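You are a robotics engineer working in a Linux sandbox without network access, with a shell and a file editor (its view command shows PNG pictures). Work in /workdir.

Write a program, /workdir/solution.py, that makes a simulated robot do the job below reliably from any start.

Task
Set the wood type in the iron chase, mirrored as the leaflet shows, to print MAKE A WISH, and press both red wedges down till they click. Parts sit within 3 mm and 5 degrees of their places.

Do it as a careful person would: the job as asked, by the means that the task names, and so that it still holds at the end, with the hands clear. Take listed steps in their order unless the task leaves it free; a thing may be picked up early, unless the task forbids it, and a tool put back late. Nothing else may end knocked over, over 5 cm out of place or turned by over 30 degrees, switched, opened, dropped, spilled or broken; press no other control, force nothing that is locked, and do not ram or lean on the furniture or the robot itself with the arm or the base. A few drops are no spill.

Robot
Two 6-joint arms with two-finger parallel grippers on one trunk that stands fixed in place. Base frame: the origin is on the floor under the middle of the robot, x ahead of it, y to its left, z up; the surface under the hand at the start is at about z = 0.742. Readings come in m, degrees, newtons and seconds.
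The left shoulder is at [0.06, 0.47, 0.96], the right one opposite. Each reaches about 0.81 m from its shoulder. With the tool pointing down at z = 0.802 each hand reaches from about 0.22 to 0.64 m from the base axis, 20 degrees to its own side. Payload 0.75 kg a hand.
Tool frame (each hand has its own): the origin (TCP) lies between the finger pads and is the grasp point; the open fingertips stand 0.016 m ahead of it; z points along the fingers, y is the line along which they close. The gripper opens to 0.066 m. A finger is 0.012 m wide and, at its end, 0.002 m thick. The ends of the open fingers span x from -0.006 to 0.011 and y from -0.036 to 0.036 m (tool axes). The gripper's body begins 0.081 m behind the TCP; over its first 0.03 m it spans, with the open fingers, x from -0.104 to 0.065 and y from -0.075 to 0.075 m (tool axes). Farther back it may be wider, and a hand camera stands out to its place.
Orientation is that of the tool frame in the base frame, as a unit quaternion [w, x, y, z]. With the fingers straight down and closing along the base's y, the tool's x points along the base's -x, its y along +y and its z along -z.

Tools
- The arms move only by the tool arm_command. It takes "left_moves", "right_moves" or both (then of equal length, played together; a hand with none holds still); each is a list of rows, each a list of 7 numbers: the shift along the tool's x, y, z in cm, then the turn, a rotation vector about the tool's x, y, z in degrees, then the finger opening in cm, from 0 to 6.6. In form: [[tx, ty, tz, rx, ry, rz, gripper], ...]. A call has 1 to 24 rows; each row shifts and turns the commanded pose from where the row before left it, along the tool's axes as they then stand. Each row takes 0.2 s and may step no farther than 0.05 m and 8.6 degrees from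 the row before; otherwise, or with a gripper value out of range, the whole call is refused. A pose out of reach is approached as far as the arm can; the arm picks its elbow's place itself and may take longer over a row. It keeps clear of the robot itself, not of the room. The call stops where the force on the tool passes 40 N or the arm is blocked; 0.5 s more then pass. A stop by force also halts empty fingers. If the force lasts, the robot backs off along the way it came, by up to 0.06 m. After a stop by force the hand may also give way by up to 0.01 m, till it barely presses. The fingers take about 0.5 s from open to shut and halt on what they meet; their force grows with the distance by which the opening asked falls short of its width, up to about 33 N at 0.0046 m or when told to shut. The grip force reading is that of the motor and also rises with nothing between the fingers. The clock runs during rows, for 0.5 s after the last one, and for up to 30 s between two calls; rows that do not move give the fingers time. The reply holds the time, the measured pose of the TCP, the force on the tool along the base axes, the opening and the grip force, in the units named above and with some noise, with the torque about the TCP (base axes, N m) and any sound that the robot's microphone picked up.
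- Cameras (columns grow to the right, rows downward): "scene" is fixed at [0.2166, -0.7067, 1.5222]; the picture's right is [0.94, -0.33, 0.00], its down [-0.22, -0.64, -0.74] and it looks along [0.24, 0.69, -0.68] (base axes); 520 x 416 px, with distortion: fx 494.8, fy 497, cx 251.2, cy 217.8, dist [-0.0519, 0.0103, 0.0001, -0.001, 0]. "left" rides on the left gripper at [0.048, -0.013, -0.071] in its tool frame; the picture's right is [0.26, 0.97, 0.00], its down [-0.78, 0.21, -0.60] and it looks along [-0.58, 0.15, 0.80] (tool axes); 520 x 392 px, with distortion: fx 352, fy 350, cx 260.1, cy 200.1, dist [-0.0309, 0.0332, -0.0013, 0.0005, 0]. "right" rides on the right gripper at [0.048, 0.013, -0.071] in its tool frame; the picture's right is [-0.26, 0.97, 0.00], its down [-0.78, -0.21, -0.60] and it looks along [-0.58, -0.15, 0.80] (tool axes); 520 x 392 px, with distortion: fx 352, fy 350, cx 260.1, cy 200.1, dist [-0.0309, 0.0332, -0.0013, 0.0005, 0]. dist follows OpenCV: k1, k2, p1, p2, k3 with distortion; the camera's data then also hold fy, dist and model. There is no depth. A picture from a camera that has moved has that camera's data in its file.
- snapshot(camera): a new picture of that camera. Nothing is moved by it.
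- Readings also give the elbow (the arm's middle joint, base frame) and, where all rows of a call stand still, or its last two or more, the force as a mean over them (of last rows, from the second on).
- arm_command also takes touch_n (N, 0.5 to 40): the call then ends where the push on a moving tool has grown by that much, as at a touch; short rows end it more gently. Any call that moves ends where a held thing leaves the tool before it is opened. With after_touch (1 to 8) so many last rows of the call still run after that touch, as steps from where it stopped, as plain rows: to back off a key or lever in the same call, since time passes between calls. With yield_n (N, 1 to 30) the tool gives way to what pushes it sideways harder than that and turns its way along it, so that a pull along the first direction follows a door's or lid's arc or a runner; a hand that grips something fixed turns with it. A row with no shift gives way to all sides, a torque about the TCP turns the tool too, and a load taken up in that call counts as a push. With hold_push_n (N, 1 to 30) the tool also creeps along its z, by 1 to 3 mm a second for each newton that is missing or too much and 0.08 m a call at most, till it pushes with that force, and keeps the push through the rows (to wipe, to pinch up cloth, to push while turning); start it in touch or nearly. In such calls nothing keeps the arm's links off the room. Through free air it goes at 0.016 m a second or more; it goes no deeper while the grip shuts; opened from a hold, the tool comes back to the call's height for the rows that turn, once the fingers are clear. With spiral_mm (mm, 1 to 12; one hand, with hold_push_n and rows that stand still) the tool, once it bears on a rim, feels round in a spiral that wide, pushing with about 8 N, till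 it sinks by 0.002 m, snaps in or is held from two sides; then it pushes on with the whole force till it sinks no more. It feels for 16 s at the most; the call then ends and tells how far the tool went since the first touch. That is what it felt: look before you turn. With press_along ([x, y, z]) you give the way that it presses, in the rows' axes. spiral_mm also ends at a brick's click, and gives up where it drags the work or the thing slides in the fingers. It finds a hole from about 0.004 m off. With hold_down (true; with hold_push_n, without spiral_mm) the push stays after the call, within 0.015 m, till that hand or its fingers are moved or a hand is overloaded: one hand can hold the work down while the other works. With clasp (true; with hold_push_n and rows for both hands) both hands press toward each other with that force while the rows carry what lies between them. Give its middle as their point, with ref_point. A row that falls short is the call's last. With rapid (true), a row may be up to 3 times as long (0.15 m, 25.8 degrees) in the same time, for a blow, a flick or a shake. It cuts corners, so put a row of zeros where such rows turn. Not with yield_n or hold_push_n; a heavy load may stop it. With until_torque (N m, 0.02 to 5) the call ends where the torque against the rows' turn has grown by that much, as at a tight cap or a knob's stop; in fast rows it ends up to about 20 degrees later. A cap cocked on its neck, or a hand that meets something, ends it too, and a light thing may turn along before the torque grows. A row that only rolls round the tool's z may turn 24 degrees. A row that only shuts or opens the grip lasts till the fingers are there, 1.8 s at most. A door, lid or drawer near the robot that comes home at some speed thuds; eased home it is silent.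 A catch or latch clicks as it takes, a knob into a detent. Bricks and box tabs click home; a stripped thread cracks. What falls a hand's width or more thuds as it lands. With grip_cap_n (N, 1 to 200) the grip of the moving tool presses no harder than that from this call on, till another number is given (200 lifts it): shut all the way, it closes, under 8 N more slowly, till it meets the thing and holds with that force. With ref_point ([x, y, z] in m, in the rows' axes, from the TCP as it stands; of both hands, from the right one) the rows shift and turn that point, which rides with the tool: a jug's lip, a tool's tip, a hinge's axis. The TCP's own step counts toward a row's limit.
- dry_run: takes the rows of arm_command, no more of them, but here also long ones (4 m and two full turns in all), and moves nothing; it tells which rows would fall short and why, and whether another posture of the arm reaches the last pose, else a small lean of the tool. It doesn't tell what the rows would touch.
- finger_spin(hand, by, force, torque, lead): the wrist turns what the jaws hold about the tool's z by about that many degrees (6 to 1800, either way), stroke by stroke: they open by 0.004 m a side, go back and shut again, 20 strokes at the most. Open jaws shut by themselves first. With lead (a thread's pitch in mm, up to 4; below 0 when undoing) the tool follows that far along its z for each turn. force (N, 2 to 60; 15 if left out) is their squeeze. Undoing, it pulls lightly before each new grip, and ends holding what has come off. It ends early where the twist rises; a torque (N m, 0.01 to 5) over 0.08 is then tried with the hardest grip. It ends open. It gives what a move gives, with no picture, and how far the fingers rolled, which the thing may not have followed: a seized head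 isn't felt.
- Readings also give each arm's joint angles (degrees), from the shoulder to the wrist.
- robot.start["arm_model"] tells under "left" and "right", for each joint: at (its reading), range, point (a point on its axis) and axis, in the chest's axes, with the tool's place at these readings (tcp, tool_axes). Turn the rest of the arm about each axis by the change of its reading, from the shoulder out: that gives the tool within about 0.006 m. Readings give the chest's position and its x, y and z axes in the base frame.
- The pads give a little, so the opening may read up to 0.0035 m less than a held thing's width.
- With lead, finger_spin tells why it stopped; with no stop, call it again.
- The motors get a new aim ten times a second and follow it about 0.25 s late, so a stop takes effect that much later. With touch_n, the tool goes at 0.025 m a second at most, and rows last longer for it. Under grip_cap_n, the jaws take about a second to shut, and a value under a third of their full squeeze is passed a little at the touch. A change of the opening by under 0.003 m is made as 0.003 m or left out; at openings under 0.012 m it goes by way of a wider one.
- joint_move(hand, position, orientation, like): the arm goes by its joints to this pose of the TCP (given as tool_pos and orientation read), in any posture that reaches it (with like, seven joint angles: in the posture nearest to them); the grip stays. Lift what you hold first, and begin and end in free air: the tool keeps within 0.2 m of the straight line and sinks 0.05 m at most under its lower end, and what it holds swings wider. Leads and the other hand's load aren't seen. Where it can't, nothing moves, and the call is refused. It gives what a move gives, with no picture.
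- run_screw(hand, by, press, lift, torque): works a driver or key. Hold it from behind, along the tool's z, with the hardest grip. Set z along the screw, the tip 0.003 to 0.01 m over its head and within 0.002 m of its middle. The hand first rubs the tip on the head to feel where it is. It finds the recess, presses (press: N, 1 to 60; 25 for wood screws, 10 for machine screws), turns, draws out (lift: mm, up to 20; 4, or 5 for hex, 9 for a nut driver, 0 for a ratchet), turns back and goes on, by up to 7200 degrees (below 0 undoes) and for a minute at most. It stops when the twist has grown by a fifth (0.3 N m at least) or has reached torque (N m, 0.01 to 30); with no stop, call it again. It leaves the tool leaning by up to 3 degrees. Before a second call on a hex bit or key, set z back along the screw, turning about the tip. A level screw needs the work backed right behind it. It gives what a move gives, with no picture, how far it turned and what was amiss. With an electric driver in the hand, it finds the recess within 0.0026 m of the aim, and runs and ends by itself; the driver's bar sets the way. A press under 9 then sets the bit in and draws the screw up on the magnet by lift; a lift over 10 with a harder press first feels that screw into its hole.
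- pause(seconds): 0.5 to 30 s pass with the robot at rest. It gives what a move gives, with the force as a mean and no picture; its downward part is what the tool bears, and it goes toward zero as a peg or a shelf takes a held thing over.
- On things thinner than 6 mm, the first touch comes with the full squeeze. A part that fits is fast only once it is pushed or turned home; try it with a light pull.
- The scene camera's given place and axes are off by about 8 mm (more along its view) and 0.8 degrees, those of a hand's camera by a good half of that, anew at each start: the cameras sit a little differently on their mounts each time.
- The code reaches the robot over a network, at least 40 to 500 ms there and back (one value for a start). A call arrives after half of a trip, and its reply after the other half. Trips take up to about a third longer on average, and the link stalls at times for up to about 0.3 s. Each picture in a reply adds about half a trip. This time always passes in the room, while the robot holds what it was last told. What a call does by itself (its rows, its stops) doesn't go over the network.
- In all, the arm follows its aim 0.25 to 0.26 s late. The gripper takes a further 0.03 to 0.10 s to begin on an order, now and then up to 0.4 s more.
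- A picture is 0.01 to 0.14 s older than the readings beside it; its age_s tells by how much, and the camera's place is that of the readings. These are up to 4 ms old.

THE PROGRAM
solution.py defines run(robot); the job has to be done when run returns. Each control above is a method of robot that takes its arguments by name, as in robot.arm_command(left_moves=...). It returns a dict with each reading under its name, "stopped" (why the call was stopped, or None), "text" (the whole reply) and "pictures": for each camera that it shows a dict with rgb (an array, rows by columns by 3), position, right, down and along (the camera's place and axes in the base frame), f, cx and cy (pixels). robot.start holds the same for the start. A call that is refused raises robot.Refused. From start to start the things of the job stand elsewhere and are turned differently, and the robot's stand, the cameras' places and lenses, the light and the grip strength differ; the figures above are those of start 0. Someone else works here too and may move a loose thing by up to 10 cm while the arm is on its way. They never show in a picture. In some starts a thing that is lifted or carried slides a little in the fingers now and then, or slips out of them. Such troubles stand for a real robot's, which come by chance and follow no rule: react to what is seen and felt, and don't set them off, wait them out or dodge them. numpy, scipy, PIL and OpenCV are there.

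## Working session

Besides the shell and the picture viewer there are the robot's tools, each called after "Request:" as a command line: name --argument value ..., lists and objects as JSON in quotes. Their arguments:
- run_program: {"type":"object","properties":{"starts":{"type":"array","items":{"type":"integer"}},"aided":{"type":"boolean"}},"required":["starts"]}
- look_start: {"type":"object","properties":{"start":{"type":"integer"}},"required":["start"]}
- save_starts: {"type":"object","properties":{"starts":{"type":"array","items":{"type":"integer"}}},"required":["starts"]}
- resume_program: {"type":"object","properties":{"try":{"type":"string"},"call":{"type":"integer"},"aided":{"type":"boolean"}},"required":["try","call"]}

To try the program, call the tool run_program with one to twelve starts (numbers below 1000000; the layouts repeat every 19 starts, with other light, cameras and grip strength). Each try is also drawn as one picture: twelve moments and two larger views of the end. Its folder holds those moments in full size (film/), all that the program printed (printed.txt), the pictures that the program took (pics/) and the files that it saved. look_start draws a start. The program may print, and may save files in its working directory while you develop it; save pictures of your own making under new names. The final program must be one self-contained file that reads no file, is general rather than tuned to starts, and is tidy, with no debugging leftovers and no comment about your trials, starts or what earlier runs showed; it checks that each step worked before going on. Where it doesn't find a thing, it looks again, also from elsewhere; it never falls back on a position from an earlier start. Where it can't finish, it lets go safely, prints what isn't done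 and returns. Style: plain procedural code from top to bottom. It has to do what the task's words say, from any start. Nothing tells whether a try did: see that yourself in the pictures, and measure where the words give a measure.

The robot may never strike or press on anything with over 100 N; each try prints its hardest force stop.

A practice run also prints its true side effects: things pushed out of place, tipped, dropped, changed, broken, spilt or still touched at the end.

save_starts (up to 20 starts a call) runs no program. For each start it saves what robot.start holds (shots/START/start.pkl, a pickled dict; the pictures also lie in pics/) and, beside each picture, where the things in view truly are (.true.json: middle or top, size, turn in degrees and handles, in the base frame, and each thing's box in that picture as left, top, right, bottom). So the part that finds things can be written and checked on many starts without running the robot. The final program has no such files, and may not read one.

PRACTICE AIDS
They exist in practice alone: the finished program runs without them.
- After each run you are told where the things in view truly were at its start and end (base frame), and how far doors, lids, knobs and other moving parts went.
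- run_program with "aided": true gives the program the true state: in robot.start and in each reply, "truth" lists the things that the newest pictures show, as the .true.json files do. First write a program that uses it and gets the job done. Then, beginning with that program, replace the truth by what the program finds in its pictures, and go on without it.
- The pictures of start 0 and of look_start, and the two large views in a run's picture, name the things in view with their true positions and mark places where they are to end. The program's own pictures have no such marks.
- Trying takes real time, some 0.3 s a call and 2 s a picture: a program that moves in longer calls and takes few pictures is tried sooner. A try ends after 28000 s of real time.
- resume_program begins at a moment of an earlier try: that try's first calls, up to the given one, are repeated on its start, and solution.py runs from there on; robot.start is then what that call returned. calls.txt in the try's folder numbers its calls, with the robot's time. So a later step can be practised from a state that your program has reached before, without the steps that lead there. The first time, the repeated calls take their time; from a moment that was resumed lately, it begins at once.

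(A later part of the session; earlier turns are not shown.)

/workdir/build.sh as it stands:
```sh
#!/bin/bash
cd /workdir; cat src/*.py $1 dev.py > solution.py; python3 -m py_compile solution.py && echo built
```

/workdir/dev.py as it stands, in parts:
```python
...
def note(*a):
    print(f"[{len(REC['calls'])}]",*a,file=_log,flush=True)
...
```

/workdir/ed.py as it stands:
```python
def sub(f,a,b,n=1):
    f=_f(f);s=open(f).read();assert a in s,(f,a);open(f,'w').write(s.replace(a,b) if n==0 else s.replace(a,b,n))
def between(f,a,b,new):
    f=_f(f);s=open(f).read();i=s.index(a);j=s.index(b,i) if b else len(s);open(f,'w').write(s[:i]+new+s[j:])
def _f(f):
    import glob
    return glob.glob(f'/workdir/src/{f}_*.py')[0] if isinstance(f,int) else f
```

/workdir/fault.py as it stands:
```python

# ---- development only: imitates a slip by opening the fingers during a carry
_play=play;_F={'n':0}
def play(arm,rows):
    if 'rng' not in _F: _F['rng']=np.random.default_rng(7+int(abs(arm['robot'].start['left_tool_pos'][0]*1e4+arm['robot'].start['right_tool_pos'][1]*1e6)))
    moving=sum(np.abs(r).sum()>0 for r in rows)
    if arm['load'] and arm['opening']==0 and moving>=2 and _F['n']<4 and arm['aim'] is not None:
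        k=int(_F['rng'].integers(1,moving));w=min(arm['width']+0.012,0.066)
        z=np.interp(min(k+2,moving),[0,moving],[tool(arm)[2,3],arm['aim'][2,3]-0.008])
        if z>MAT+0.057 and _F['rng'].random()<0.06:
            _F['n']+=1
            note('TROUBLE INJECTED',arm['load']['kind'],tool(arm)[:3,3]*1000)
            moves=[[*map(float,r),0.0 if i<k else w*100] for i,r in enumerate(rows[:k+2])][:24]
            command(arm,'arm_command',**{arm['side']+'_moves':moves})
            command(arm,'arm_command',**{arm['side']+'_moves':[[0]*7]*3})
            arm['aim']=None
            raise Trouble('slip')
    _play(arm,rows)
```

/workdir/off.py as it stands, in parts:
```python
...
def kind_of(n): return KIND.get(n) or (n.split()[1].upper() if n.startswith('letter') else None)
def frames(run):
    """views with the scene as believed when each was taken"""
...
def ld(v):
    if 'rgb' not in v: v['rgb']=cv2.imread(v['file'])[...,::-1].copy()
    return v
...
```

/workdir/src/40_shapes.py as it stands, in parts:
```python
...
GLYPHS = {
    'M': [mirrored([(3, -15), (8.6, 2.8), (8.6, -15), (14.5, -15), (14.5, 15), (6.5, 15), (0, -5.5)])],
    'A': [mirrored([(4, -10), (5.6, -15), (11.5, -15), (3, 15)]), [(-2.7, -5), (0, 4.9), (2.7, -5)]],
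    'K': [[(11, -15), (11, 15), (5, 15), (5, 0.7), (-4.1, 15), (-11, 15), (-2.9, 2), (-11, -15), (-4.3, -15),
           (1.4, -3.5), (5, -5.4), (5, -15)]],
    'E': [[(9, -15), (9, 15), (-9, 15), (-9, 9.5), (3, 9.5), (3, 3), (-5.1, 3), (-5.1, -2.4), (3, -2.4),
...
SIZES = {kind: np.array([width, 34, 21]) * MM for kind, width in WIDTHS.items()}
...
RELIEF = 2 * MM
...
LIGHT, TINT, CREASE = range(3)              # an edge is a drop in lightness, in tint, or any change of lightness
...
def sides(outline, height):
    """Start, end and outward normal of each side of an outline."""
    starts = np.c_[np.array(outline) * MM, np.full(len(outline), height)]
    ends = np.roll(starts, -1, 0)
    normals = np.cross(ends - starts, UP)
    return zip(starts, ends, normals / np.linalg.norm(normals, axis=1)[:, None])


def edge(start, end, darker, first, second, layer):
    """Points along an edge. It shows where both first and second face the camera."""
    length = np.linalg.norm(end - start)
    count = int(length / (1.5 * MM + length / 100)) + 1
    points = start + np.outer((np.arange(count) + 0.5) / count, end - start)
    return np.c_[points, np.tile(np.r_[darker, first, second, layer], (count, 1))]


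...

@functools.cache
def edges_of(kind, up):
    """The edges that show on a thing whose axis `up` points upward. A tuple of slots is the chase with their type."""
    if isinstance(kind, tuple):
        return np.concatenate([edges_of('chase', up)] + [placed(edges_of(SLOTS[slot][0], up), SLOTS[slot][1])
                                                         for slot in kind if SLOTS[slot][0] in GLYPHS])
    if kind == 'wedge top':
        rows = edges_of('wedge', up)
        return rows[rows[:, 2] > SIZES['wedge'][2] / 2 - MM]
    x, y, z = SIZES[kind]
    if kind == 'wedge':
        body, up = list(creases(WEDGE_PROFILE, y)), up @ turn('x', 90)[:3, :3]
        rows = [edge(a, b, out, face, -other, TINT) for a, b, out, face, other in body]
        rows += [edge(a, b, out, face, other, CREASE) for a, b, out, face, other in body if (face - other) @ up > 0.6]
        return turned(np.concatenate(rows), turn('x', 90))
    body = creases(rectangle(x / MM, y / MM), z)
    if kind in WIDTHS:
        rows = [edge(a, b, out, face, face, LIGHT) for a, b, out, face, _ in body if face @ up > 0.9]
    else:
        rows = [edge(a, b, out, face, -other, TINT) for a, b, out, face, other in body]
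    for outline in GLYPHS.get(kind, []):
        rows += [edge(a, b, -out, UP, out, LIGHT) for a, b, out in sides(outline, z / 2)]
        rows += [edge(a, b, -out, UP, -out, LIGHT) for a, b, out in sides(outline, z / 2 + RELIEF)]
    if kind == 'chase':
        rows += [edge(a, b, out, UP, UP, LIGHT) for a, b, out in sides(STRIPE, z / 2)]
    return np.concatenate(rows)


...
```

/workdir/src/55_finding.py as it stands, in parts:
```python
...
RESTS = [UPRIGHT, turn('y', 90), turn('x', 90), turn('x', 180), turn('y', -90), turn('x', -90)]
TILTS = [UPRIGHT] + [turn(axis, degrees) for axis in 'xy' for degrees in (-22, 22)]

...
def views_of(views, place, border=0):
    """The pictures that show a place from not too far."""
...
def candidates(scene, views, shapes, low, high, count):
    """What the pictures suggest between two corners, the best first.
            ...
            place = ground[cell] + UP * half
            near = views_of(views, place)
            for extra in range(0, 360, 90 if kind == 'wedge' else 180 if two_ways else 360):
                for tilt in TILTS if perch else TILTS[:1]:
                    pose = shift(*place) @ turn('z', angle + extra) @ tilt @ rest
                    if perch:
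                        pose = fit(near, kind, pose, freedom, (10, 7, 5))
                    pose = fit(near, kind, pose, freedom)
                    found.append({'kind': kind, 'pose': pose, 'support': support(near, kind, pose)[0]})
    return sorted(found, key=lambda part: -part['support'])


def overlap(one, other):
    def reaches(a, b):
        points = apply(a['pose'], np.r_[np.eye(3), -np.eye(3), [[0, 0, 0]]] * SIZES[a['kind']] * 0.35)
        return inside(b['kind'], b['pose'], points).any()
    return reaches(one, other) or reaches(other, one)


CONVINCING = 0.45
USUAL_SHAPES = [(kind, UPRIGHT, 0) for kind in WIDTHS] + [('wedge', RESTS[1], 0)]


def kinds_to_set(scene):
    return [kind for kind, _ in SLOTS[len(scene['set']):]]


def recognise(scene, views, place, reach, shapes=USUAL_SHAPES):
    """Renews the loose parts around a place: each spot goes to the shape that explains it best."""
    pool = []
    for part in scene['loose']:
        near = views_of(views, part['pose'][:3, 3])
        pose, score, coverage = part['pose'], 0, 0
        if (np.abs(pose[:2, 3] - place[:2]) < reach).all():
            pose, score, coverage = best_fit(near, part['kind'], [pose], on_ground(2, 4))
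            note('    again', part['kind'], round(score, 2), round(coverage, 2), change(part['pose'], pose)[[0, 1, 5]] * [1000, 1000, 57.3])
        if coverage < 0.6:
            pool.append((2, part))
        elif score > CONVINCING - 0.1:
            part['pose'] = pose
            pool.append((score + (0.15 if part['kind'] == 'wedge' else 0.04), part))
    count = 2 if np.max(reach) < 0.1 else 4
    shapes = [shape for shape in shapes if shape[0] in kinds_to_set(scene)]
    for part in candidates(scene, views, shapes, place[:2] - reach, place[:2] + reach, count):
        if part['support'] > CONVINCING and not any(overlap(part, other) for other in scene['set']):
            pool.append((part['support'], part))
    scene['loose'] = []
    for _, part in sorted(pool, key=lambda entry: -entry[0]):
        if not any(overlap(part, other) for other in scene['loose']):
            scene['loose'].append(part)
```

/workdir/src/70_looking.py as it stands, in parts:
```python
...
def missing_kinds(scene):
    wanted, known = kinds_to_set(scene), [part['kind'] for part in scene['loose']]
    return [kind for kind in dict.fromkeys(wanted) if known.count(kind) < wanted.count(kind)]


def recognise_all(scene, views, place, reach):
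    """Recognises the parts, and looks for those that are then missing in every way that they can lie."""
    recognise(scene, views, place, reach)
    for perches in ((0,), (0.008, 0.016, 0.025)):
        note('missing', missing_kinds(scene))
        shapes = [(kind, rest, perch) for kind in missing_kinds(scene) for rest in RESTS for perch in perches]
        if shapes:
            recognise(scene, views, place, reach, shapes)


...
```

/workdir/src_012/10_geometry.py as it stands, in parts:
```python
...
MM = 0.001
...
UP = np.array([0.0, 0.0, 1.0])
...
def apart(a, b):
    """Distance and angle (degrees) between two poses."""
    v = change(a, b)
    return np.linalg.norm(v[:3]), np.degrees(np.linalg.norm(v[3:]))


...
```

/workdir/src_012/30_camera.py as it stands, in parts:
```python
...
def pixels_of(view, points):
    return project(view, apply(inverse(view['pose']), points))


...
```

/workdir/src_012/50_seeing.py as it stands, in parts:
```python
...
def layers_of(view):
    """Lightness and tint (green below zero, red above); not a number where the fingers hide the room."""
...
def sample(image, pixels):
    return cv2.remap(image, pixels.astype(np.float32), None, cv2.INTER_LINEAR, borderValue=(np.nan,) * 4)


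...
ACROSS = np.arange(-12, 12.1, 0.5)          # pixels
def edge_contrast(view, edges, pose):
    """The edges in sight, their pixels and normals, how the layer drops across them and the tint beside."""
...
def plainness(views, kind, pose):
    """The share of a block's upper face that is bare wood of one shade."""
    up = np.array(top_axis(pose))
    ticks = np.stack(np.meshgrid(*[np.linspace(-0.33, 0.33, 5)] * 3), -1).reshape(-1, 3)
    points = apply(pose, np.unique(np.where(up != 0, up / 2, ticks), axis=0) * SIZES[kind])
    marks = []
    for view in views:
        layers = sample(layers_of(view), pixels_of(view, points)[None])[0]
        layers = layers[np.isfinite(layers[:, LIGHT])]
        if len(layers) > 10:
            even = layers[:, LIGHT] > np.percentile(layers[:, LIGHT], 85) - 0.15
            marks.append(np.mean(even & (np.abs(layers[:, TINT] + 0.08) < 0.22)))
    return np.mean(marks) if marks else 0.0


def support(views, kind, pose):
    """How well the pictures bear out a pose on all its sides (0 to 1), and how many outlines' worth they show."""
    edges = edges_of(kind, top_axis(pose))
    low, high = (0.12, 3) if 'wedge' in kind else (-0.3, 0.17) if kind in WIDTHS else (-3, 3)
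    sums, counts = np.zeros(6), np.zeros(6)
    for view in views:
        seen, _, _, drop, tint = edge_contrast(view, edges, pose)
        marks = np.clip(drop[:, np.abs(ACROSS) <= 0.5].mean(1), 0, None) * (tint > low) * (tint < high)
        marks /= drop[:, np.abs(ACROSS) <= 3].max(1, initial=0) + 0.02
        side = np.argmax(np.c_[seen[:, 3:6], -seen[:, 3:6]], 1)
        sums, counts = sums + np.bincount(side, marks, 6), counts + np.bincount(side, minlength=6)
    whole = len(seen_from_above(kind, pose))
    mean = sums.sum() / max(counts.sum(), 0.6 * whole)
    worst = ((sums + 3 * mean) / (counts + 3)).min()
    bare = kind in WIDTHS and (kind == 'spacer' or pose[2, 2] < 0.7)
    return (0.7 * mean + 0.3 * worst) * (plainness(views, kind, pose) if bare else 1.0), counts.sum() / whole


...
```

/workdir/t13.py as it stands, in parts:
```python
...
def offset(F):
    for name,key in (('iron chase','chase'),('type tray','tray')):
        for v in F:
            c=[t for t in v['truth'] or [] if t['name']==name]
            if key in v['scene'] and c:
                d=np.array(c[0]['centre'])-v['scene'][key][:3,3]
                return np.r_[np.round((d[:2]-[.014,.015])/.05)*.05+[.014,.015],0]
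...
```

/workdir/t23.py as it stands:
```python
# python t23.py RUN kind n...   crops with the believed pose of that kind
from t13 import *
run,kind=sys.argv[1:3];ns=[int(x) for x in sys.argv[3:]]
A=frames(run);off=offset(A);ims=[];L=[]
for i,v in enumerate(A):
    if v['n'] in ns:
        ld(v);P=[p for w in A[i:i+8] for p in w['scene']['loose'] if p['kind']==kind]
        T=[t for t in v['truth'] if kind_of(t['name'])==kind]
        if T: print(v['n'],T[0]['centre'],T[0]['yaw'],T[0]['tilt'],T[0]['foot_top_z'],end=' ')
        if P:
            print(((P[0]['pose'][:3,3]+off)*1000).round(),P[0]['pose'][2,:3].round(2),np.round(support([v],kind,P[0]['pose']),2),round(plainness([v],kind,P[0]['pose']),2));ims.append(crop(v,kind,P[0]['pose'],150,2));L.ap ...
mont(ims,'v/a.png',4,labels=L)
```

View /workdir/v/a.png

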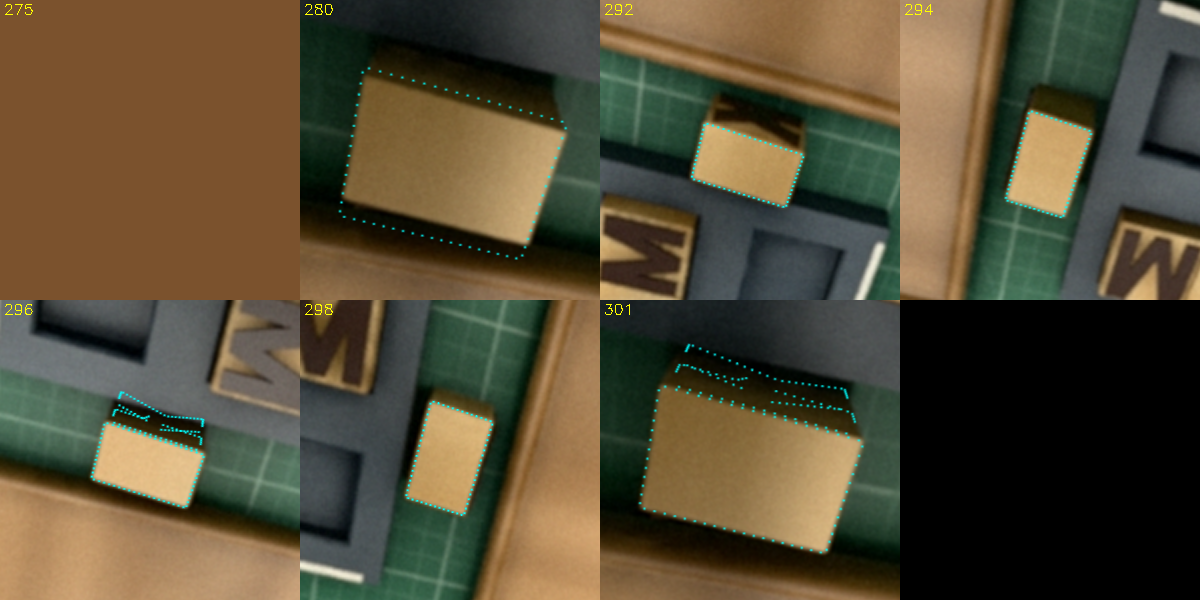

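```bash
cd /workdir && cat > e5.py <<'E'
from ed import *
sub(40,'''    for outline in GLYPHS.get(kind, []):
        rows += [edge(a, b, -out, UP, out, LIGHT) for a, b, out in sides(outline, z / 2)]
        rows += [edge(a, b, -out, UP, -out, LIGHT) for a, b, out in sides(outline, z / 2 + RELIEF)]
''','''    if kind in GLYPHS and up[2] > 0.9:
        rows.append(letter_edges(kind))
''')
sub(40,'''@functools.cache
def edges_of(''','''@functools.cache
def letter_edges(kind):
    """The raised letter's outline: its foot on the near side, its top on the far side."""
    face, rows = SIZES[kind][2] / 2, []
    for outline in GLYPHS[kind]:
        rows += [edge(a, b, -out, UP, out, LIGHT) for a, b, out in sides(outline, face)]
        rows += [edge(a, b, -out, UP, -out, LIGHT) for a, b, out in sides(outline, face + RELIEF)]
    return np.concatenate(rows)


@functools.cache
def edges_of(''')
sub(50,'''        layers = sample(layers_of(view), pixels_of(view, points)[None])[0]
        layers = layers[np.isfinite(layers[:, LIGHT])]
        if len(layers) > 10:
            even = layers[:, LIGHT] > np.percentile(layers[:, LIGHT], 85) - 0.15
            marks.append(np.mean(even & (np.abs(layers[:, TINT] + 0.08) < 0.22)))
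''','''        layers = sample(layers_of(view), pixels_of(view, points)[None])[0]
        shown = np.isfinite(layers[:, LIGHT])
        if shown.sum() > 10:
            light, tint = layers[shown].T
            plane = np.c_[points[shown, :2] - pose[:2, 3], np.ones(len(light))]
            light = light - plane @ np.linalg.lstsq(plane, light, rcond=None)[0]
            marks.append(np.mean((light > np.percentile(light, 85) - 0.15) & (np.abs(tint + 0.08) < 0.22)))
''')
sub(50,'''"""The share of a block's upper face that is bare wood of one shade."""''','''"""The share of a block's upper face that is bare wood, evenly lit or in a soft shadow."""''')
sub(50,'''def support(''','''def lettering(views, kind, pose):
    """For a block on its side: how clearly its letter shows where this pose has it."""
    edges = letter_edges(kind)
    drops = [edge_contrast(view, edges, pose)[3][:, np.abs(ACROSS) <= 1].mean(1) for view in views]
    return sum(drop.sum() for drop in drops) / (sum(map(len, drops)) + len(edges) / 4)


def support(''')
E
python e5.py && cat > t24.py <<'E'
# hypotheses at the true place of a dropped block
from t13 import *
import copy
for run,n0,n1,kind in (('014_start30',292,298,'K'),('014_start4',178,184,'E'),('014_start4',236,242,'E'),('014_start4',302,308,'E'),('013_start2',303,310,'I'),('014_start3',158,166,'K'),('014_start6',528,545,None)):
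    A=frames(run);off=offset(A);F=[ld(v) for v in A if n0<=v['n']<=n1];sc=copy.deepcopy(F[-1]['scene'])
    if kind is None:
        print([(v['n'],t) for v in F[-1:] for t in v['truth'] if t['tilt']>5 and kind_of(t['name'])]);continue
    t=[t for v in F for t in v['truth'] if kind_of(t['name'])==kind][-1];c=np.array(t['centre'])-off;print(run,n0,kind,c,t['yaw'],t['tilt'],t['foot_top_z'])
    C=candidates(sc,F,[(kind,r,p) for r in RESTS for p in (0,0.008,0.016,0.025)],c[:2]-0.14,c[:2]+0.14,4)
    C=[x for x in C if not any(overlap(x,o) for o in sc['set'])];S=[]
    for x in C:
        if not any(apart(x['pose'],y['pose'])[0]<0.004 and apart(x['pose'],y['pose'])[1]<15 for y in S): S.append(x)
    for x in S[:7]: print('  ',round(x['support'],2),((x['pose'][:3,3]-c)*1000).round(0),'up',x['pose'][2,:3].round(1),'face',x['pose'][:3,2].round(1),'letter',round(lettering(views_of(F,x['pose'][:3,3]),kind,x['pose']),3))
E
python t24.py; python t23.py 014_start30 K 301;python t23.py 014_start4 E 187 233 298 324
```

```text
014_start30 292 K [0.46 0.16 0.76] -94.0 90 [0.742, 0.768]
   0.68 [-0.  1.  0.] up [-1.  0.  0.] face [0.1 1.  0. ] letter 0.037
   0.68 [-0.  1.  0.] up [-1.  0.  0.] face [-0.1 -1.   0. ] letter 0.075
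   0.68 [-0.  1.  0.] up [1. 0. 0.] face [-0.1 -1.   0. ] letter 0.036
   0.68 [-0.  1.  0.] up [1. 0. 0.] face [0.1 1.  0. ] letter 0.071
   0.53 [-0.  3.  2.] up [ 0.2  0.  -1. ] face [ 0.   0.2 -1. ] letter 0.0
   0.45 [-128.   12.   -3.] up [0. 0. 1.] face [0. 0. 1.] letter 0.091
   0.44 [ 27. 124.  22.] up [-0.1  1.   0. ] face [ 1. -0.  0.] letter 0.0
014_start4 178 E [0.49 0.22 0.77] -115.0 43 [0.746, 0.786]
   0.66 [ 2. -0. -4.] up [-0.   0.8 -0.6] face [ 0.7 -0.3 -0.6] letter 0.0
   0.66 [ 2. -0. -4.] up [0.  0.8 0.6] face [-0.7  0.3  0.6] letter 0.056
   0.66 [ 2. -0. -4.] up [-0.  -0.8  0.6] face [-0.7  0.3  0.6] letter 0.02
   0.66 [ 2. -0. -4.] up [ 0.  -0.8 -0.6] face [ 0.7 -0.3 -0.6] letter 0.0
   0.56 [-61. -81.  13.] up [0.6 0.7 0.3] face [ 0.2 -0.9  0.3] letter 0.0
   0.56 [-61. -81.  13.] up [-0.6  0.7 -0.3] face [-0.2  0.9 -0.3] letter 0.0
   0.56 [-61. -81.  13.] up [ 0.6 -0.7 -0.3] face [-0.2  0.9 -0.3] letter 0.0
014_start4 236 E [0.4  0.19 0.76] 121.0 90 [0.742, 0.776]
   0.71 [-1. -0. -1.] up [0. 1. 0.] face [0.9 0.5 0. ] letter 0.07
   0.71 [-1. -0. -1.] up [0. 1. 0.] face [-0.9 -0.5  0. ] letter 0.024
   0.71 [-1. -0. -1.] up [ 0. -1.  0.] face [-0.9 -0.5  0. ] letter 0.022
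   0.71 [-1. -0. -1.] up [ 0. -1.  0.] face [0.9 0.5 0. ] letter 0.05
   0.41 [ 19. -93.   2.] up [0.2 0.1 1. ] face [ 0.1 -0.2  1. ] letter 0.038
   0.4 [ 87. 122.   6.] up [ 0.  -0.2 -1. ] face [-0.   0.2 -1. ] letter 0.0
   0.4 [93. 94. -0.] up [ 0.  0. -1.] face [ 0.  0. -1.] letter 0.0
014_start4 302 E [0.4  0.19 0.76] 121.0 90 [0.742, 0.776]
   0.72 [-1.  0. -1.] up [0. 1. 0.] face [0.9 0.5 0. ] letter 0.076
   0.72 [-1.  0. -1.] up [-0.  1. -0.] face [-0.9 -0.5 -0. ] letter 0.022
   0.72 [-1.  0. -1.] up [ 0. -1. -0.] face [-0.9 -0.5 -0. ] letter 0.02
   0.72 [-1.  0. -1.] up [-0. -1.  0.] face [0.9 0.5 0. ] letter 0.053
   0.43 [60. 39. 34.] up [-1.  -0.  -0.1] face [ 1.  -0.  -0.1] letter 0.0
   0.43 [60. 39. 34.] up [-1.   0.   0.1] face [-1.   0.   0.1] letter 0.002
   0.43 [60. 39. 34.] up [ 1.  -0.   0.1] face [-1.   0.   0.1] letter 0.019
013_start2 303 I [0.42 0.27 0.76] 1.0 90 [0.746, 0.772]
   0.67 [ 0. -1.  0.] up [-0.9  0.4  0. ] face [-0.  1.  0.] letter 0.09
   0.67 [ 0. -1.  0.] up [-0.9 -0.4 -0. ] face [ 0. -1. -0.] letter -0.016
   0.67 [ 0. -1.  0.] up [ 0.9  0.4 -0. ] face [ 0. -1. -0.] letter -0.016
   0.67 [ 0. -1.  0.] up [ 0.9 -0.4  0. ] face [-0.  1.  0.] letter 0.09
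   0.28 [12. 22. 29.] up [-0.   1.  -0.1] face [ 0.  -1.  -0.1] letter -0.003
   0.28 [12. 22. 29.] up [0.  1.  0.1] face [-0.   1.   0.1] letter 0.021
   0.28 [12. 22. 29.] up [-0.  -1.   0.1] face [-0.   1.   0.1] letter 0.021
014_start3 158 K [0.49 0.14 0.77] 1.0 90 [0.746, 0.788]
   0.59 [-0. -1.  0.] up [0.4 0.9 0. ] face [ 0. -1.  0.] letter -0.011
   0.59 [-0. -1.  0.] up [-0.4  0.9 -0. ] face [-0.  1. -0.] letter 0.003
   0.59 [-0. -1.  1.] up [ 0.4 -0.9 -0. ] face [-0.  1. -0.] letter 0.081
   0.59 [-0. -1.  1.] up [-0.4 -0.9  0. ] face [ 0. -1.  0.] letter -0.023
   0.43 [-5. -2. -2.] up [0. 1. 0.] face [ 0. -1.  0.] letter -0.011
   0.43 [-5. -2. -2.] up [0. 1. 0.] face [-0.  1.  0.] letter 0.047
   0.42 [-5. -2. -2.] up [ 0. -1.  0.] face [-0.  1.  0.] letter 0.028
[(545, {'name': 'red wedge', 'centre': [0.33, -0.194, 0.76], 'size': [0.016, 0.033, 0.03], 'yaw': 160.0, 'tilt': 90, 'foot_top_z': [0.752, 0.768]})]
301 [0.472, 0.171, 0.755] -94.0 90 [0.742, 0.768] [472. 172. 755.] [1. 0. 0.] [0.74 1.  ] 1.0
187 [0.502, 0.235, 0.766] -115.0 43 [0.746, 0.786] [434. 149. 770.] [0.6  0.74 0.29] [0. 0.] 0.0
233 [0.419, 0.208, 0.759] 121.0 90 [0.742, 0.776] [414. 206. 759.] [0. 1. 0.] [0.59 1.  ] 1.0
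298 [0.419, 0.208, 0.759] 121.0 90 [0.742, 0.776] [418. 208. 759.] [0. 1. 0.] [0.57 1.  ] 1.0
324 [0.416, 0.204, 0.759] -60.0 90 [0.742, 0.776] [416. 204. 759.] [0. 1. 0.] [0.31 1.  ] 0.96
```

```bash
cd /workdir && cat > e6.py <<'E'
from ed import *
sub(50,'''    return sum(drop.sum() for drop in drops) / (sum(map(len, drops)) + len(edges) / 4)
''','''    return sum(np.clip(drop / 0.04, -1, 1).sum() for drop in drops) / (sum(map(len, drops)) + len(edges) / 4)
''')
sub(55,'''                    found.append({'kind': kind, 'pose': pose, 'support': support(near, kind, pose)[0]})
''','''                    score = support(near, kind, pose)[0] - 0.05 * bool(perch)
                    if kind in GLYPHS and rest[2, 2] < 0.5:
                        score += 0.1 * lettering(near, kind, pose)
                    found.append({'kind': kind, 'pose': pose, 'support': score})
''')
sub(70,'''    for perches in ((0,), (0.008, 0.016, 0.025)):
        note('missing', missing_kinds(scene))
        shapes = [(kind, rest, perch) for kind in missing_kinds(scene) for rest in RESTS for perch in perches]
        if shapes:
            recognise(scene, views, place, reach, shapes)
''','''    note('missing', missing_kinds(scene))
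    shapes = [(kind, rest, perch) for kind in missing_kinds(scene) for rest in RESTS for perch in PERCHES]
    if shapes:
        recognise(scene, views, place, reach, shapes)
''')
sub(55,"TILTS = [","PERCHES = np.array([0, 8, 16, 25]) * MM\nTILTS = [")
sub(55,'''    scene['loose'] = []
    for _, part in sorted(pool, key=lambda entry: -entry[0]):
        if not any(overlap(part, other) for other in scene['loose']):
            scene['loose'].append(part)
''','''    scene['loose'], wanted = [], kinds_to_set(scene)
    for score, part in sorted(pool, key=lambda entry: -entry[0]):
        if part['kind'] in wanted and not any(overlap(part, other) for other in scene['loose']):
            scene['loose'].append(part)
            if score < UNSEEN:
                wanted.remove(part['kind'])
''')
sub(55,"pool.append((2, part))","pool.append((UNSEEN, part))")
sub(55,"CONVINCING = 0.45\n","CONVINCING = 0.45\nUNSEEN = 2.0                                # the rank of a known part that the pictures do not show\n")
E
python e6.py; sed -i 's/for x in S\[:7\]/for x in S[:3]/' t24.py; python t24.py | cut -c1-120; awk -F'[][]' '$2>=176 && $2<=218' runs/014_start30/log.txt | grep -E "again H"; python t23.py 014_start30 H 182 184 186 188; awk -F'[][]' '$2>=665 && $2<=700' runs/014_start6/log.txt | grep -v again | cut -c1-250
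```

```text
014_start30 292 K [0.46 0.16 0.76] -94.0 90 [0.742, 0.768]
   0.73 [-0.  1.  0.] up [-1.  0.  0.] face [-0.1 -1.   0. ] letter 0.53
   0.71 [-0.  1.  0.] up [-1.  0.  0.] face [0.1 1.  0. ] letter 0.334
   0.71 [-0.  1.  0.] up [1. 0. 0.] face [0.1 1.  0. ] letter 0.314
014_start4 178 E [0.49 0.22 0.77] -115.0 43 [0.746, 0.786]
   0.64 [ 2. -0. -4.] up [0.  0.8 0.6] face [-0.7  0.3  0.6] letter 0.373
   0.62 [ 2. -0. -4.] up [-0.  -0.8  0.6] face [-0.7  0.3  0.6] letter 0.157
   0.61 [ 2. -0. -4.] up [-0.   0.8 -0.6] face [ 0.7 -0.3 -0.6] letter 0.0
014_start4 236 E [0.4  0.19 0.76] 121.0 90 [0.742, 0.776]
   0.77 [-1. -0. -1.] up [0. 1. 0.] face [0.9 0.5 0. ] letter 0.563
   0.75 [-1. -0. -1.] up [ 0. -1.  0.] face [0.9 0.5 0. ] letter 0.37
   0.74 [-1. -0. -1.] up [0. 1. 0.] face [-0.9 -0.5  0. ] letter 0.222
014_start4 302 E [0.4  0.19 0.76] 121.0 90 [0.742, 0.776]
   0.78 [-1. -0. -1.] up [0. 1. 0.] face [0.9 0.5 0. ] letter 0.588
   0.76 [-1. -0. -1.] up [ 0. -1.  0.] face [0.9 0.5 0. ] letter 0.42
   0.74 [-1. -0. -1.] up [0. 1. 0.] face [-0.9 -0.5  0. ] letter 0.196
013_start2 303 I [0.42 0.27 0.76] 1.0 90 [0.746, 0.772]
   0.65 [ 0. -1.  0.] up [-0.9  0.4  0. ] face [-0.  1.  0.] letter 0.328
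   0.65 [ 0. -1.  0.] up [ 0.9 -0.4  0. ] face [-0.  1.  0.] letter 0.328
   0.61 [ 0. -1.  0.] up [-0.9 -0.4 -0. ] face [ 0. -1. -0.] letter -0.038
014_start3 158 K [0.49 0.14 0.77] 1.0 90 [0.746, 0.788]
   0.59 [-0. -1.  1.] up [ 0.4 -0.9 -0. ] face [-0.  1. -0.] letter 0.526
   0.54 [-0. -1.  0.] up [-0.4  0.9 -0. ] face [-0.  1. -0.] letter 0.006
   0.53 [-0. -1.  0.] up [0.4 0.9 0. ] face [ 0. -1.  0.] letter -0.037
[(545, {'name': 'red wedge', 'centre': [0.33, -0.194, 0.76], 'size': [0.016, 0.033, 0.03], 'yaw': 160.0, 'tilt': 90, 'fo
[188]     again H 0.48 1.98 [0.4 0.2 0.2]
182 [0.344, 0.183, 0.754] -55.0 0 [0.742, 0.765] [344. 183. 753.] [0. 0. 1.] [0.45 0.99] 0.28
184 [0.344, 0.183, 0.754] -55.0 0 [0.742, 0.765] [344. 183. 753.] [0. 0. 1.] [0.01 0.01] 0.0
186 [0.344, 0.183, 0.754] -55.0 0 [0.742, 0.765] [344. 183. 753.] [0. 0. 1.] [0. 0.] 0.0
188 [0.344, 0.183, 0.754] -55.0 0 [0.742, 0.765] [344. 183. 753.] [0. 0. 1.] [0.47 0.98] 0.28
[667] taper [0.62, 0.52]
[667] STEP wedge left  5.7 (0, 0) [340.9  20.6 759.8] -> [340.4  19.2 767. ]
[672]     settle [-0.8  1.2 -0.5] [0.1 0.3 0.5]
[673]   at grasp [0.1 1.1 1.1]
[673]     settle [-0.1 -1.1 -1.1] [-0.1  0.4  0.2]
[674]   width 31.8 33.0
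[678]   load unclear 0.39 0 [-0.2  0.  -0.8  0.1 -0.  -0.1]
[678]   load unclear 0.19 0 [-3.7  0.2  5.4  0.  -0.   0.2]
[679]    >> arm_command None ["left hand out of reach, approached as far as the arm can: row 2 (row 2: the arm would meet the robot's body; short by 0.003 m and 0.0 degrees)"]
[679] TROUBLE the left arm stopped: out of reach
[685]   load 0.57 0 [-0.2 -0.1 -0.8  0.  -0.   0.2]
[686]   put [ 1.4 -0.6  0.4] 8.392264267487743
[697] missing []
[697] missing []
```

View /workdir/v/a.png

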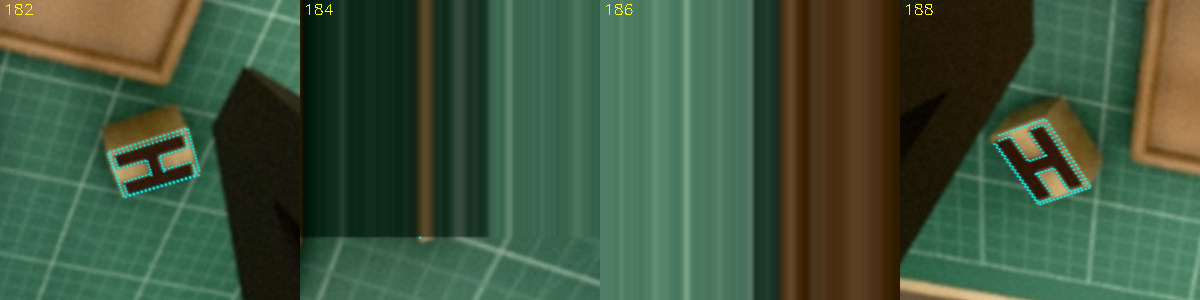

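```bash
cd /workdir && ./build.sh fault.py && cat > stat2.sh <<'E'
#!/bin/bash
for d in "$@"; do echo "== $d snaps $(grep -c 'heard: snap' $d/log.txt) downs $(grep -c ' down ' $d/log.txt) steps $(grep -c STEP $d/log.txt) $(tail -1 $d/log.txt | cut -d' ' -f2-)"; grep -E "TROUBLE|missing \['|no longer|>>|Error" $d/log.txt | grep -v "heard: snap\|TROUBLE slip" | uniq | cut -c1-${W:-90} | head -${N:-12}; done
E
chmod +x stat2.sh
```

```text
built
```

Request:
run_program --starts '[30,7,8,9,12,13]' --aided true

```text
start 30: the program ran to its end; ended at 1239 s after 691 calls; force stops 0; side effects: none; picture: runs/015_start30/film.png
truly, at the start (base frame, m): letter m block middle [0.519, -0.046, 0.764], turned -85.0 degrees; letter a block middle [0.454, 0.109, 0.764], turned 91.0 degrees; letter k block middle [0.415, -0.032, 0.764], turned 167.0 degrees; letter e block middle [0.49, -0.199, 0.754], turned -4.0 degrees; blank spacer block middle [0.373, -0.026, 0.763], turned 23.0 degrees; letter a block middle [0.519, -0.108, 0.764], turned -85.0 degrees; star block middle [0.389, 0.058, 0.764], turned 4.0 degrees; letter w block middle [0.313, -0.109, 0.754], turned -67.0 degrees; letter i block middle [0.462, -0.011, 0.764], turned -153.0 degrees; letter s block middle [0.519, 0.078, 0.764], turned -91.0 degrees; letter h block middle [0.344, 0.183, 0.754], turned -55.0 degrees; exclamation mark block middle [0.519, 0.016, 0.764], turned 92.0 degrees; red wedge middle [0.449, -0.206, 0.75], turned -70.0 degrees; red wedge middle [0.323, 0.011, 0.75], turned -22.0 degrees; type tray middle [0.454, -0.015, 0.75], turned -90.0 degrees; purple album page middle [0.524, -0.355, 0.756], turned -90.0 degrees
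truly, at the end (base frame, m): letter m block middle [0.503, 0.219, 0.758], turned -90.0 degrees; letter a block middle [0.503, 0.249, 0.758], turned -90.0 degrees; letter k block middle [0.502, 0.275, 0.758], turned -90.0 degrees; letter e block middle [0.502, 0.299, 0.758], turned -90.0 degrees; blank spacer block middle [0.502, 0.317, 0.757], turned -90.0 degrees; letter a block middle [0.502, 0.337, 0.758], turned -90.0 degrees; star block middle [0.445, 0.22, 0.758], turned -90.0 degrees; letter w block middle [0.446, 0.257, 0.758], turned -90.0 degrees; letter i block middle [0.446, 0.281, 0.758], turned 90.0 degrees; letter s block middle [0.445, 0.299, 0.758], turned -90.0 degrees; letter h block middle [0.445, 0.324, 0.758], turned -90.0 degrees; exclamation mark block middle [0.445, 0.343, 0.758], turned -90.0 degrees; red wedge middle [0.445, 0.359, 0.761], turned -90.0 degrees; red wedge middle [0.503, 0.359, 0.761], turned 89.0 degrees; folded blue t-shirt middle [0.419, 0.57, 0.773], turned -89.0 degrees; iron chase middle [0.474, 0.285, 0.75], turned -90.0 degrees

start 7: the program ran to its end; ended at 1227 s after 627 calls; force stops 0; side effects: none; picture: runs/015_start7/film.png
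truly, at the start (base frame, m): letter m block middle [0.519, -0.146, 0.764], turned -85.0 degrees; letter a block middle [0.454, 0.009, 0.764], turned 91.0 degrees; letter k block middle [0.434, -0.218, 0.764], turned 144.0 degrees; letter e block middle [0.322, -0.056, 0.754], turned 68.0 degrees; blank spacer block middle [0.362, -0.166, 0.763], turned 1.0 degrees; letter a block middle [0.519, -0.208, 0.764], turned -85.0 degrees; star block middle [0.322, -0.139, 0.754], turned -180.0 degrees; letter w block middle [0.446, -0.083, 0.764], turned 9.0 degrees; letter i block middle [0.468, -0.313, 0.754], turned -48.0 degrees; letter s block middle [0.519, -0.022, 0.764], turned -91.0 degrees; letter h block middle [0.375, 0.095, 0.754], turned 107.0 degrees; exclamation mark block middle [0.519, -0.084, 0.764], turned 92.0 degrees; red wedge middle [0.397, -0.161, 0.76], turned 176.0 degrees; red wedge middle [0.317, -0.228, 0.75], turned -156.0 degrees; type tray middle [0.454, -0.115, 0.75], turned -90.0 degrees; iron chase middle [0.474, 0.185, 0.75], turned -90.0 degrees
truly, at the end (base frame, m): letter m block middle [0.503, 0.119, 0.758], turned -90.0 degrees; letter a block middle [0.503, 0.149, 0.758], turned -90.0 degrees; letter k block middle [0.503, 0.176, 0.758], turned -90.0 degrees; letter e block middle [0.502, 0.2, 0.758], turned -90.0 degrees; blank spacer block middle [0.502, 0.217, 0.757], turned -90.0 degrees; letter a block middle [0.502, 0.237, 0.758], turned -90.0 degrees; star block middle [0.446, 0.12, 0.758], turned -90.0 degrees; letter w block middle [0.445, 0.157, 0.758], turned -90.0 degrees; letter i block middle [0.446, 0.181, 0.758], turned 90.0 degrees; letter s block middle [0.445, 0.199, 0.758], turned -90.0 degrees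; letter h block middle [0.445, 0.224, 0.758], turned -90.0 degrees; exclamation mark block middle [0.445, 0.243, 0.758], turned -90.0 degrees; red wedge middle [0.502, 0.26, 0.761], turned -90.0 degrees; red wedge middle [0.445, 0.259, 0.761], turned -90.0 degrees; folded blue t-shirt middle [0.419, 0.47, 0.773], turned -89.0 degrees; purple album page middle [0.524, -0.455, 0.756], turned -90.0 degrees

start 8: the program ran to its end; ended at 997 s after 578 calls; force stops 0; side effects: none; picture: runs/015_start8/film.png
truly, at the start (base frame, m): letter m block middle [0.519, -0.046, 0.764], turned -85.0 degrees; letter a block middle [0.454, 0.109, 0.764], turned 91.0 degrees; letter k block middle [0.318, -0.04, 0.754], turned 55.0 degrees; letter e block middle [0.389, 0.047, 0.764], turned 93.0 degrees; blank spacer block middle [0.397, -0.084, 0.763], turned -15.0 degrees; letter a block middle [0.519, -0.108, 0.764], turned -85.0 degrees; star block middle [0.471, -0.212, 0.754], turned -160.0 degrees; letter w block middle [0.316, 0.027, 0.754], turned -143.0 degrees; letter i block middle [0.447, 0.051, 0.764], turned 107.0 degrees; letter s block middle [0.519, 0.078, 0.764], turned -91.0 degrees; letter h block middle [0.376, 0.107, 0.764], turned 123.0 degrees; exclamation mark block middle [0.519, 0.016, 0.764], turned 92.0 degrees; red wedge middle [0.439, -0.088, 0.76], turned -136.0 degrees; red wedge middle [0.394, -0.148, 0.76], turned 160.0 degrees; iron chase middle [0.474, 0.285, 0.75], turned -90.0 degrees; type tray middle [0.454, -0.015, 0.75], turned -90.0 degrees
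truly, at the end (base frame, m): letter m block middle [0.503, 0.219, 0.758], turned -90.0 degrees; letter a block middle [0.503, 0.249, 0.758], turned -90.0 degrees; letter k block middle [0.502, 0.275, 0.758], turned -90.0 degrees; letter e block middle [0.502, 0.299, 0.758], turned -90.0 degrees; blank spacer block middle [0.502, 0.317, 0.757], turned -90.0 degrees; letter a block middle [0.503, 0.337, 0.758], turned -90.0 degrees; star block middle [0.445, 0.22, 0.758], turned -90.0 degrees; letter w block middle [0.445, 0.257, 0.758], turned -90.0 degrees; letter i block middle [0.446, 0.281, 0.758], turned 90.0 degrees; letter s block middle [0.445, 0.299, 0.758], turned -90.0 degrees; letter h block middle [0.445, 0.324, 0.758], turned -90.0 degrees; exclamation mark block middle [0.445, 0.344, 0.758], turned -90.0 degrees; red wedge middle [0.502, 0.359, 0.761], turned 89.0 degrees; red wedge middle [0.445, 0.359, 0.761], turned -90.0 degrees; folded blue t-shirt middle [0.419, 0.57, 0.773], turned -89.0 degrees; iron chase middle [0.474, 0.285, 0.75], turned -90.0 degrees

start 9: the program ran to its end; ended at 1097 s after 621 calls; force stops 0; side effects: none; picture: runs/015_start9/film.png
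truly, at the start (base frame, m): letter m block middle [0.519, -0.096, 0.764], turned -85.0 degrees; letter a block middle [0.454, 0.059, 0.764], turned 91.0 degrees; letter k block middle [0.293, -0.147, 0.754], turned -169.0 degrees; letter e block middle [0.375, -0.041, 0.764], turned 71.0 degrees; blank spacer block middle [0.297, -0.037, 0.753], turned 56.0 degrees; letter a block middle [0.519, -0.158, 0.764], turned -85.0 degrees; star block middle [0.389, -0.127, 0.764], turned -86.0 degrees; letter w block middle [0.463, -0.051, 0.764], turned -82.0 degrees; letter i block middle [0.454, -0.127, 0.764], turned -95.0 degrees; letter s block middle [0.519, 0.028, 0.764], turned -91.0 degrees; letter h block middle [0.337, 0.112, 0.754], turned 128.0 degrees; exclamation mark block middle [0.519, -0.034, 0.764], turned 92.0 degrees; red wedge middle [0.463, -0.168, 0.76], turned 151.0 degrees; red wedge middle [0.401, -0.25, 0.75], turned -111.0 degrees; iron chase middle [0.474, 0.235, 0.75], turned -90.0 degrees; type tray middle [0.454, -0.065, 0.75], turned -90.0 degrees
truly, at the end (base frame, m): letter m block middle [0.503, 0.169, 0.758], turned -90.0 degrees; letter a block middle [0.503, 0.199, 0.758], turned -90.0 degrees; letter k block middle [0.503, 0.225, 0.758], turned -90.0 degrees; letter e block middle [0.503, 0.249, 0.758], turned -90.0 degrees; blank spacer block middle [0.503, 0.267, 0.757], turned 90.0 degrees; letter a block middle [0.503, 0.287, 0.758], turned -90.0 degrees; star block middle [0.446, 0.17, 0.758], turned -90.0 degrees; letter w block middle [0.446, 0.207, 0.758], turned -90.0 degrees; letter i block middle [0.446, 0.231, 0.758], turned -90.0 degrees; letter s block middle [0.446, 0.249, 0.758], turned -90.0 degrees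; letter h block middle [0.445, 0.274, 0.758], turned 90.0 degrees; exclamation mark block middle [0.445, 0.293, 0.758], turned -90.0 degrees; red wedge middle [0.502, 0.309, 0.761], turned -90.0 degrees; red wedge middle [0.445, 0.309, 0.761], turned -90.0 degrees; folded blue t-shirt middle [0.419, 0.52, 0.773], turned -89.0 degrees; folded blue t-shirt middle [0.429, 0.524, 0.752], turned -91.0 degrees

start 12: the program ran to its end; ended at 640 s after 315 calls; force stops 0; side effects: none; picture: runs/015_start12/film.png
truly, at the start (base frame, m): letter m block middle [0.519, -0.096, 0.764], turned -85.0 degrees; letter a block middle [0.454, 0.059, 0.764], turned 91.0 degrees; letter k block middle [0.341, -0.256, 0.754], turned -172.0 degrees; letter e block middle [0.383, -0.063, 0.764], turned -79.0 degrees; blank spacer block middle [0.313, -0.001, 0.753], turned -119.0 degrees; letter a block middle [0.519, -0.158, 0.764], turned -85.0 degrees; star block middle [0.453, -0.177, 0.764], turned 111.0 degrees; letter w block middle [0.464, -0.034, 0.764], turned -122.0 degrees; letter i block middle [0.299, -0.088, 0.754], turned 45.0 degrees; letter s block middle [0.519, 0.028, 0.764], turned -91.0 degrees; letter h block middle [0.341, 0.136, 0.754], turned 173.0 degrees; exclamation mark block middle [0.519, -0.034, 0.764], turned 92.0 degrees; red wedge middle [0.39, -0.203, 0.76], turned 69.0 degrees; red wedge middle [0.326, -0.154, 0.75], turned -130.0 degrees; type tray middle [0.454, -0.065, 0.75], turned -90.0 degrees; iron chase middle [0.474, 0.235, 0.75], turned -90.0 degrees
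truly, at the end (base frame, m): letter m block middle [0.503, 0.169, 0.758], turned -90.0 degrees; letter a block middle [0.503, 0.199, 0.758], turned -90.0 degrees; letter k block middle [0.501, 0.23, 0.763], turned -90.0 degrees; letter e block middle [0.383, -0.063, 0.764], turned -79.0 degrees; blank spacer block middle [0.313, -0.001, 0.753], turned -119.0 degrees; letter a block middle [0.519, -0.158, 0.764], turned -85.0 degrees; star block middle [0.453, -0.177, 0.764], turned 111.0 degrees; letter w block middle [0.464, -0.034, 0.764], turned -122.0 degrees; letter i block middle [0.299, -0.088, 0.754], turned 45.0 degrees; letter s block middle [0.519, 0.028, 0.764], turned -91.0 degrees; letter h block middle [0.341, 0.136, 0.754], turned 173.0 degrees; exclamation mark block middle [0.519, -0.034, 0.764], turned 92.0 degrees; red wedge middle [0.39, -0.203, 0.76], turned 70.0 degrees; red wedge middle [0.326, -0.154, 0.75], turned -130.0 degrees; purple album page middle [0.524, -0.405, 0.756], turned -90.0 degrees; iron chase middle [0.474, 0.235, 0.75], turned -90.0 degrees
Not done: the part "K" could not be set; still to be set: K, E, spacer, A, star, W, I, S, H, !, wedge, wedge

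start 13: the program ran to its end; ended at 1184 s after 678 calls; force stops 0; side effects: none; picture: runs/015_start13/film.png
truly, at the start (base frame, m): letter m block middle [0.569, -0.046, 0.764], turned -85.0 degrees; letter a block middle [0.504, 0.109, 0.764], turned 91.0 degrees; letter k block middle [0.361, -0.142, 0.754], turned 122.0 degrees; letter e block middle [0.515, -0.21, 0.754], turned -122.0 degrees; blank spacer block middle [0.371, 0.064, 0.753], turned -102.0 degrees; letter a block middle [0.569, -0.108, 0.764], turned -85.0 degrees; star block middle [0.439, -0.077, 0.764], turned -86.0 degrees; letter w block middle [0.352, -0.073, 0.754], turned 134.0 degrees; letter i block middle [0.503, -0.102, 0.764], turned -143.0 degrees; letter s block middle [0.569, 0.078, 0.764], turned -91.0 degrees; letter h block middle [0.45, 0.12, 0.764], turned -179.0 degrees; exclamation mark block middle [0.569, 0.016, 0.764], turned 92.0 degrees; red wedge middle [0.539, -0.154, 0.76], turned -85.0 degrees; red wedge middle [0.462, -0.205, 0.75], turned -73.0 degrees; type tray middle [0.504, -0.015, 0.75], turned -90.0 degrees
truly, at the end (base frame, m): letter m block middle [0.552, 0.219, 0.758], turned -90.0 degrees; letter a block middle [0.552, 0.249, 0.758], turned -90.0 degrees; letter k block middle [0.552, 0.276, 0.758], turned -90.0 degrees; letter e block middle [0.552, 0.3, 0.758], turned -90.0 degrees; blank spacer block middle [0.552, 0.317, 0.757], turned 90.0 degrees; letter a block middle [0.552, 0.338, 0.758], turned -90.0 degrees; star block middle [0.496, 0.22, 0.758], turned -90.0 degrees; letter w block middle [0.495, 0.257, 0.758], turned -90.0 degrees; letter i block middle [0.495, 0.281, 0.758], turned -90.0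 degrees; letter s block middle [0.495, 0.299, 0.758], turned 90.0 degrees; letter h block middle [0.494, 0.324, 0.758], turned 90.0 degrees; exclamation mark block middle [0.494, 0.343, 0.758], turned -90.0 degrees; red wedge middle [0.495, 0.359, 0.761], turned 91.0 degrees; red wedge middle [0.552, 0.36, 0.761], turned -90.0 degrees; folded blue t-shirt middle [0.469, 0.57, 0.773], turned -89.0 degrees; iron chase middle [0.523, 0.285, 0.75], turned -90.0 degrees
```

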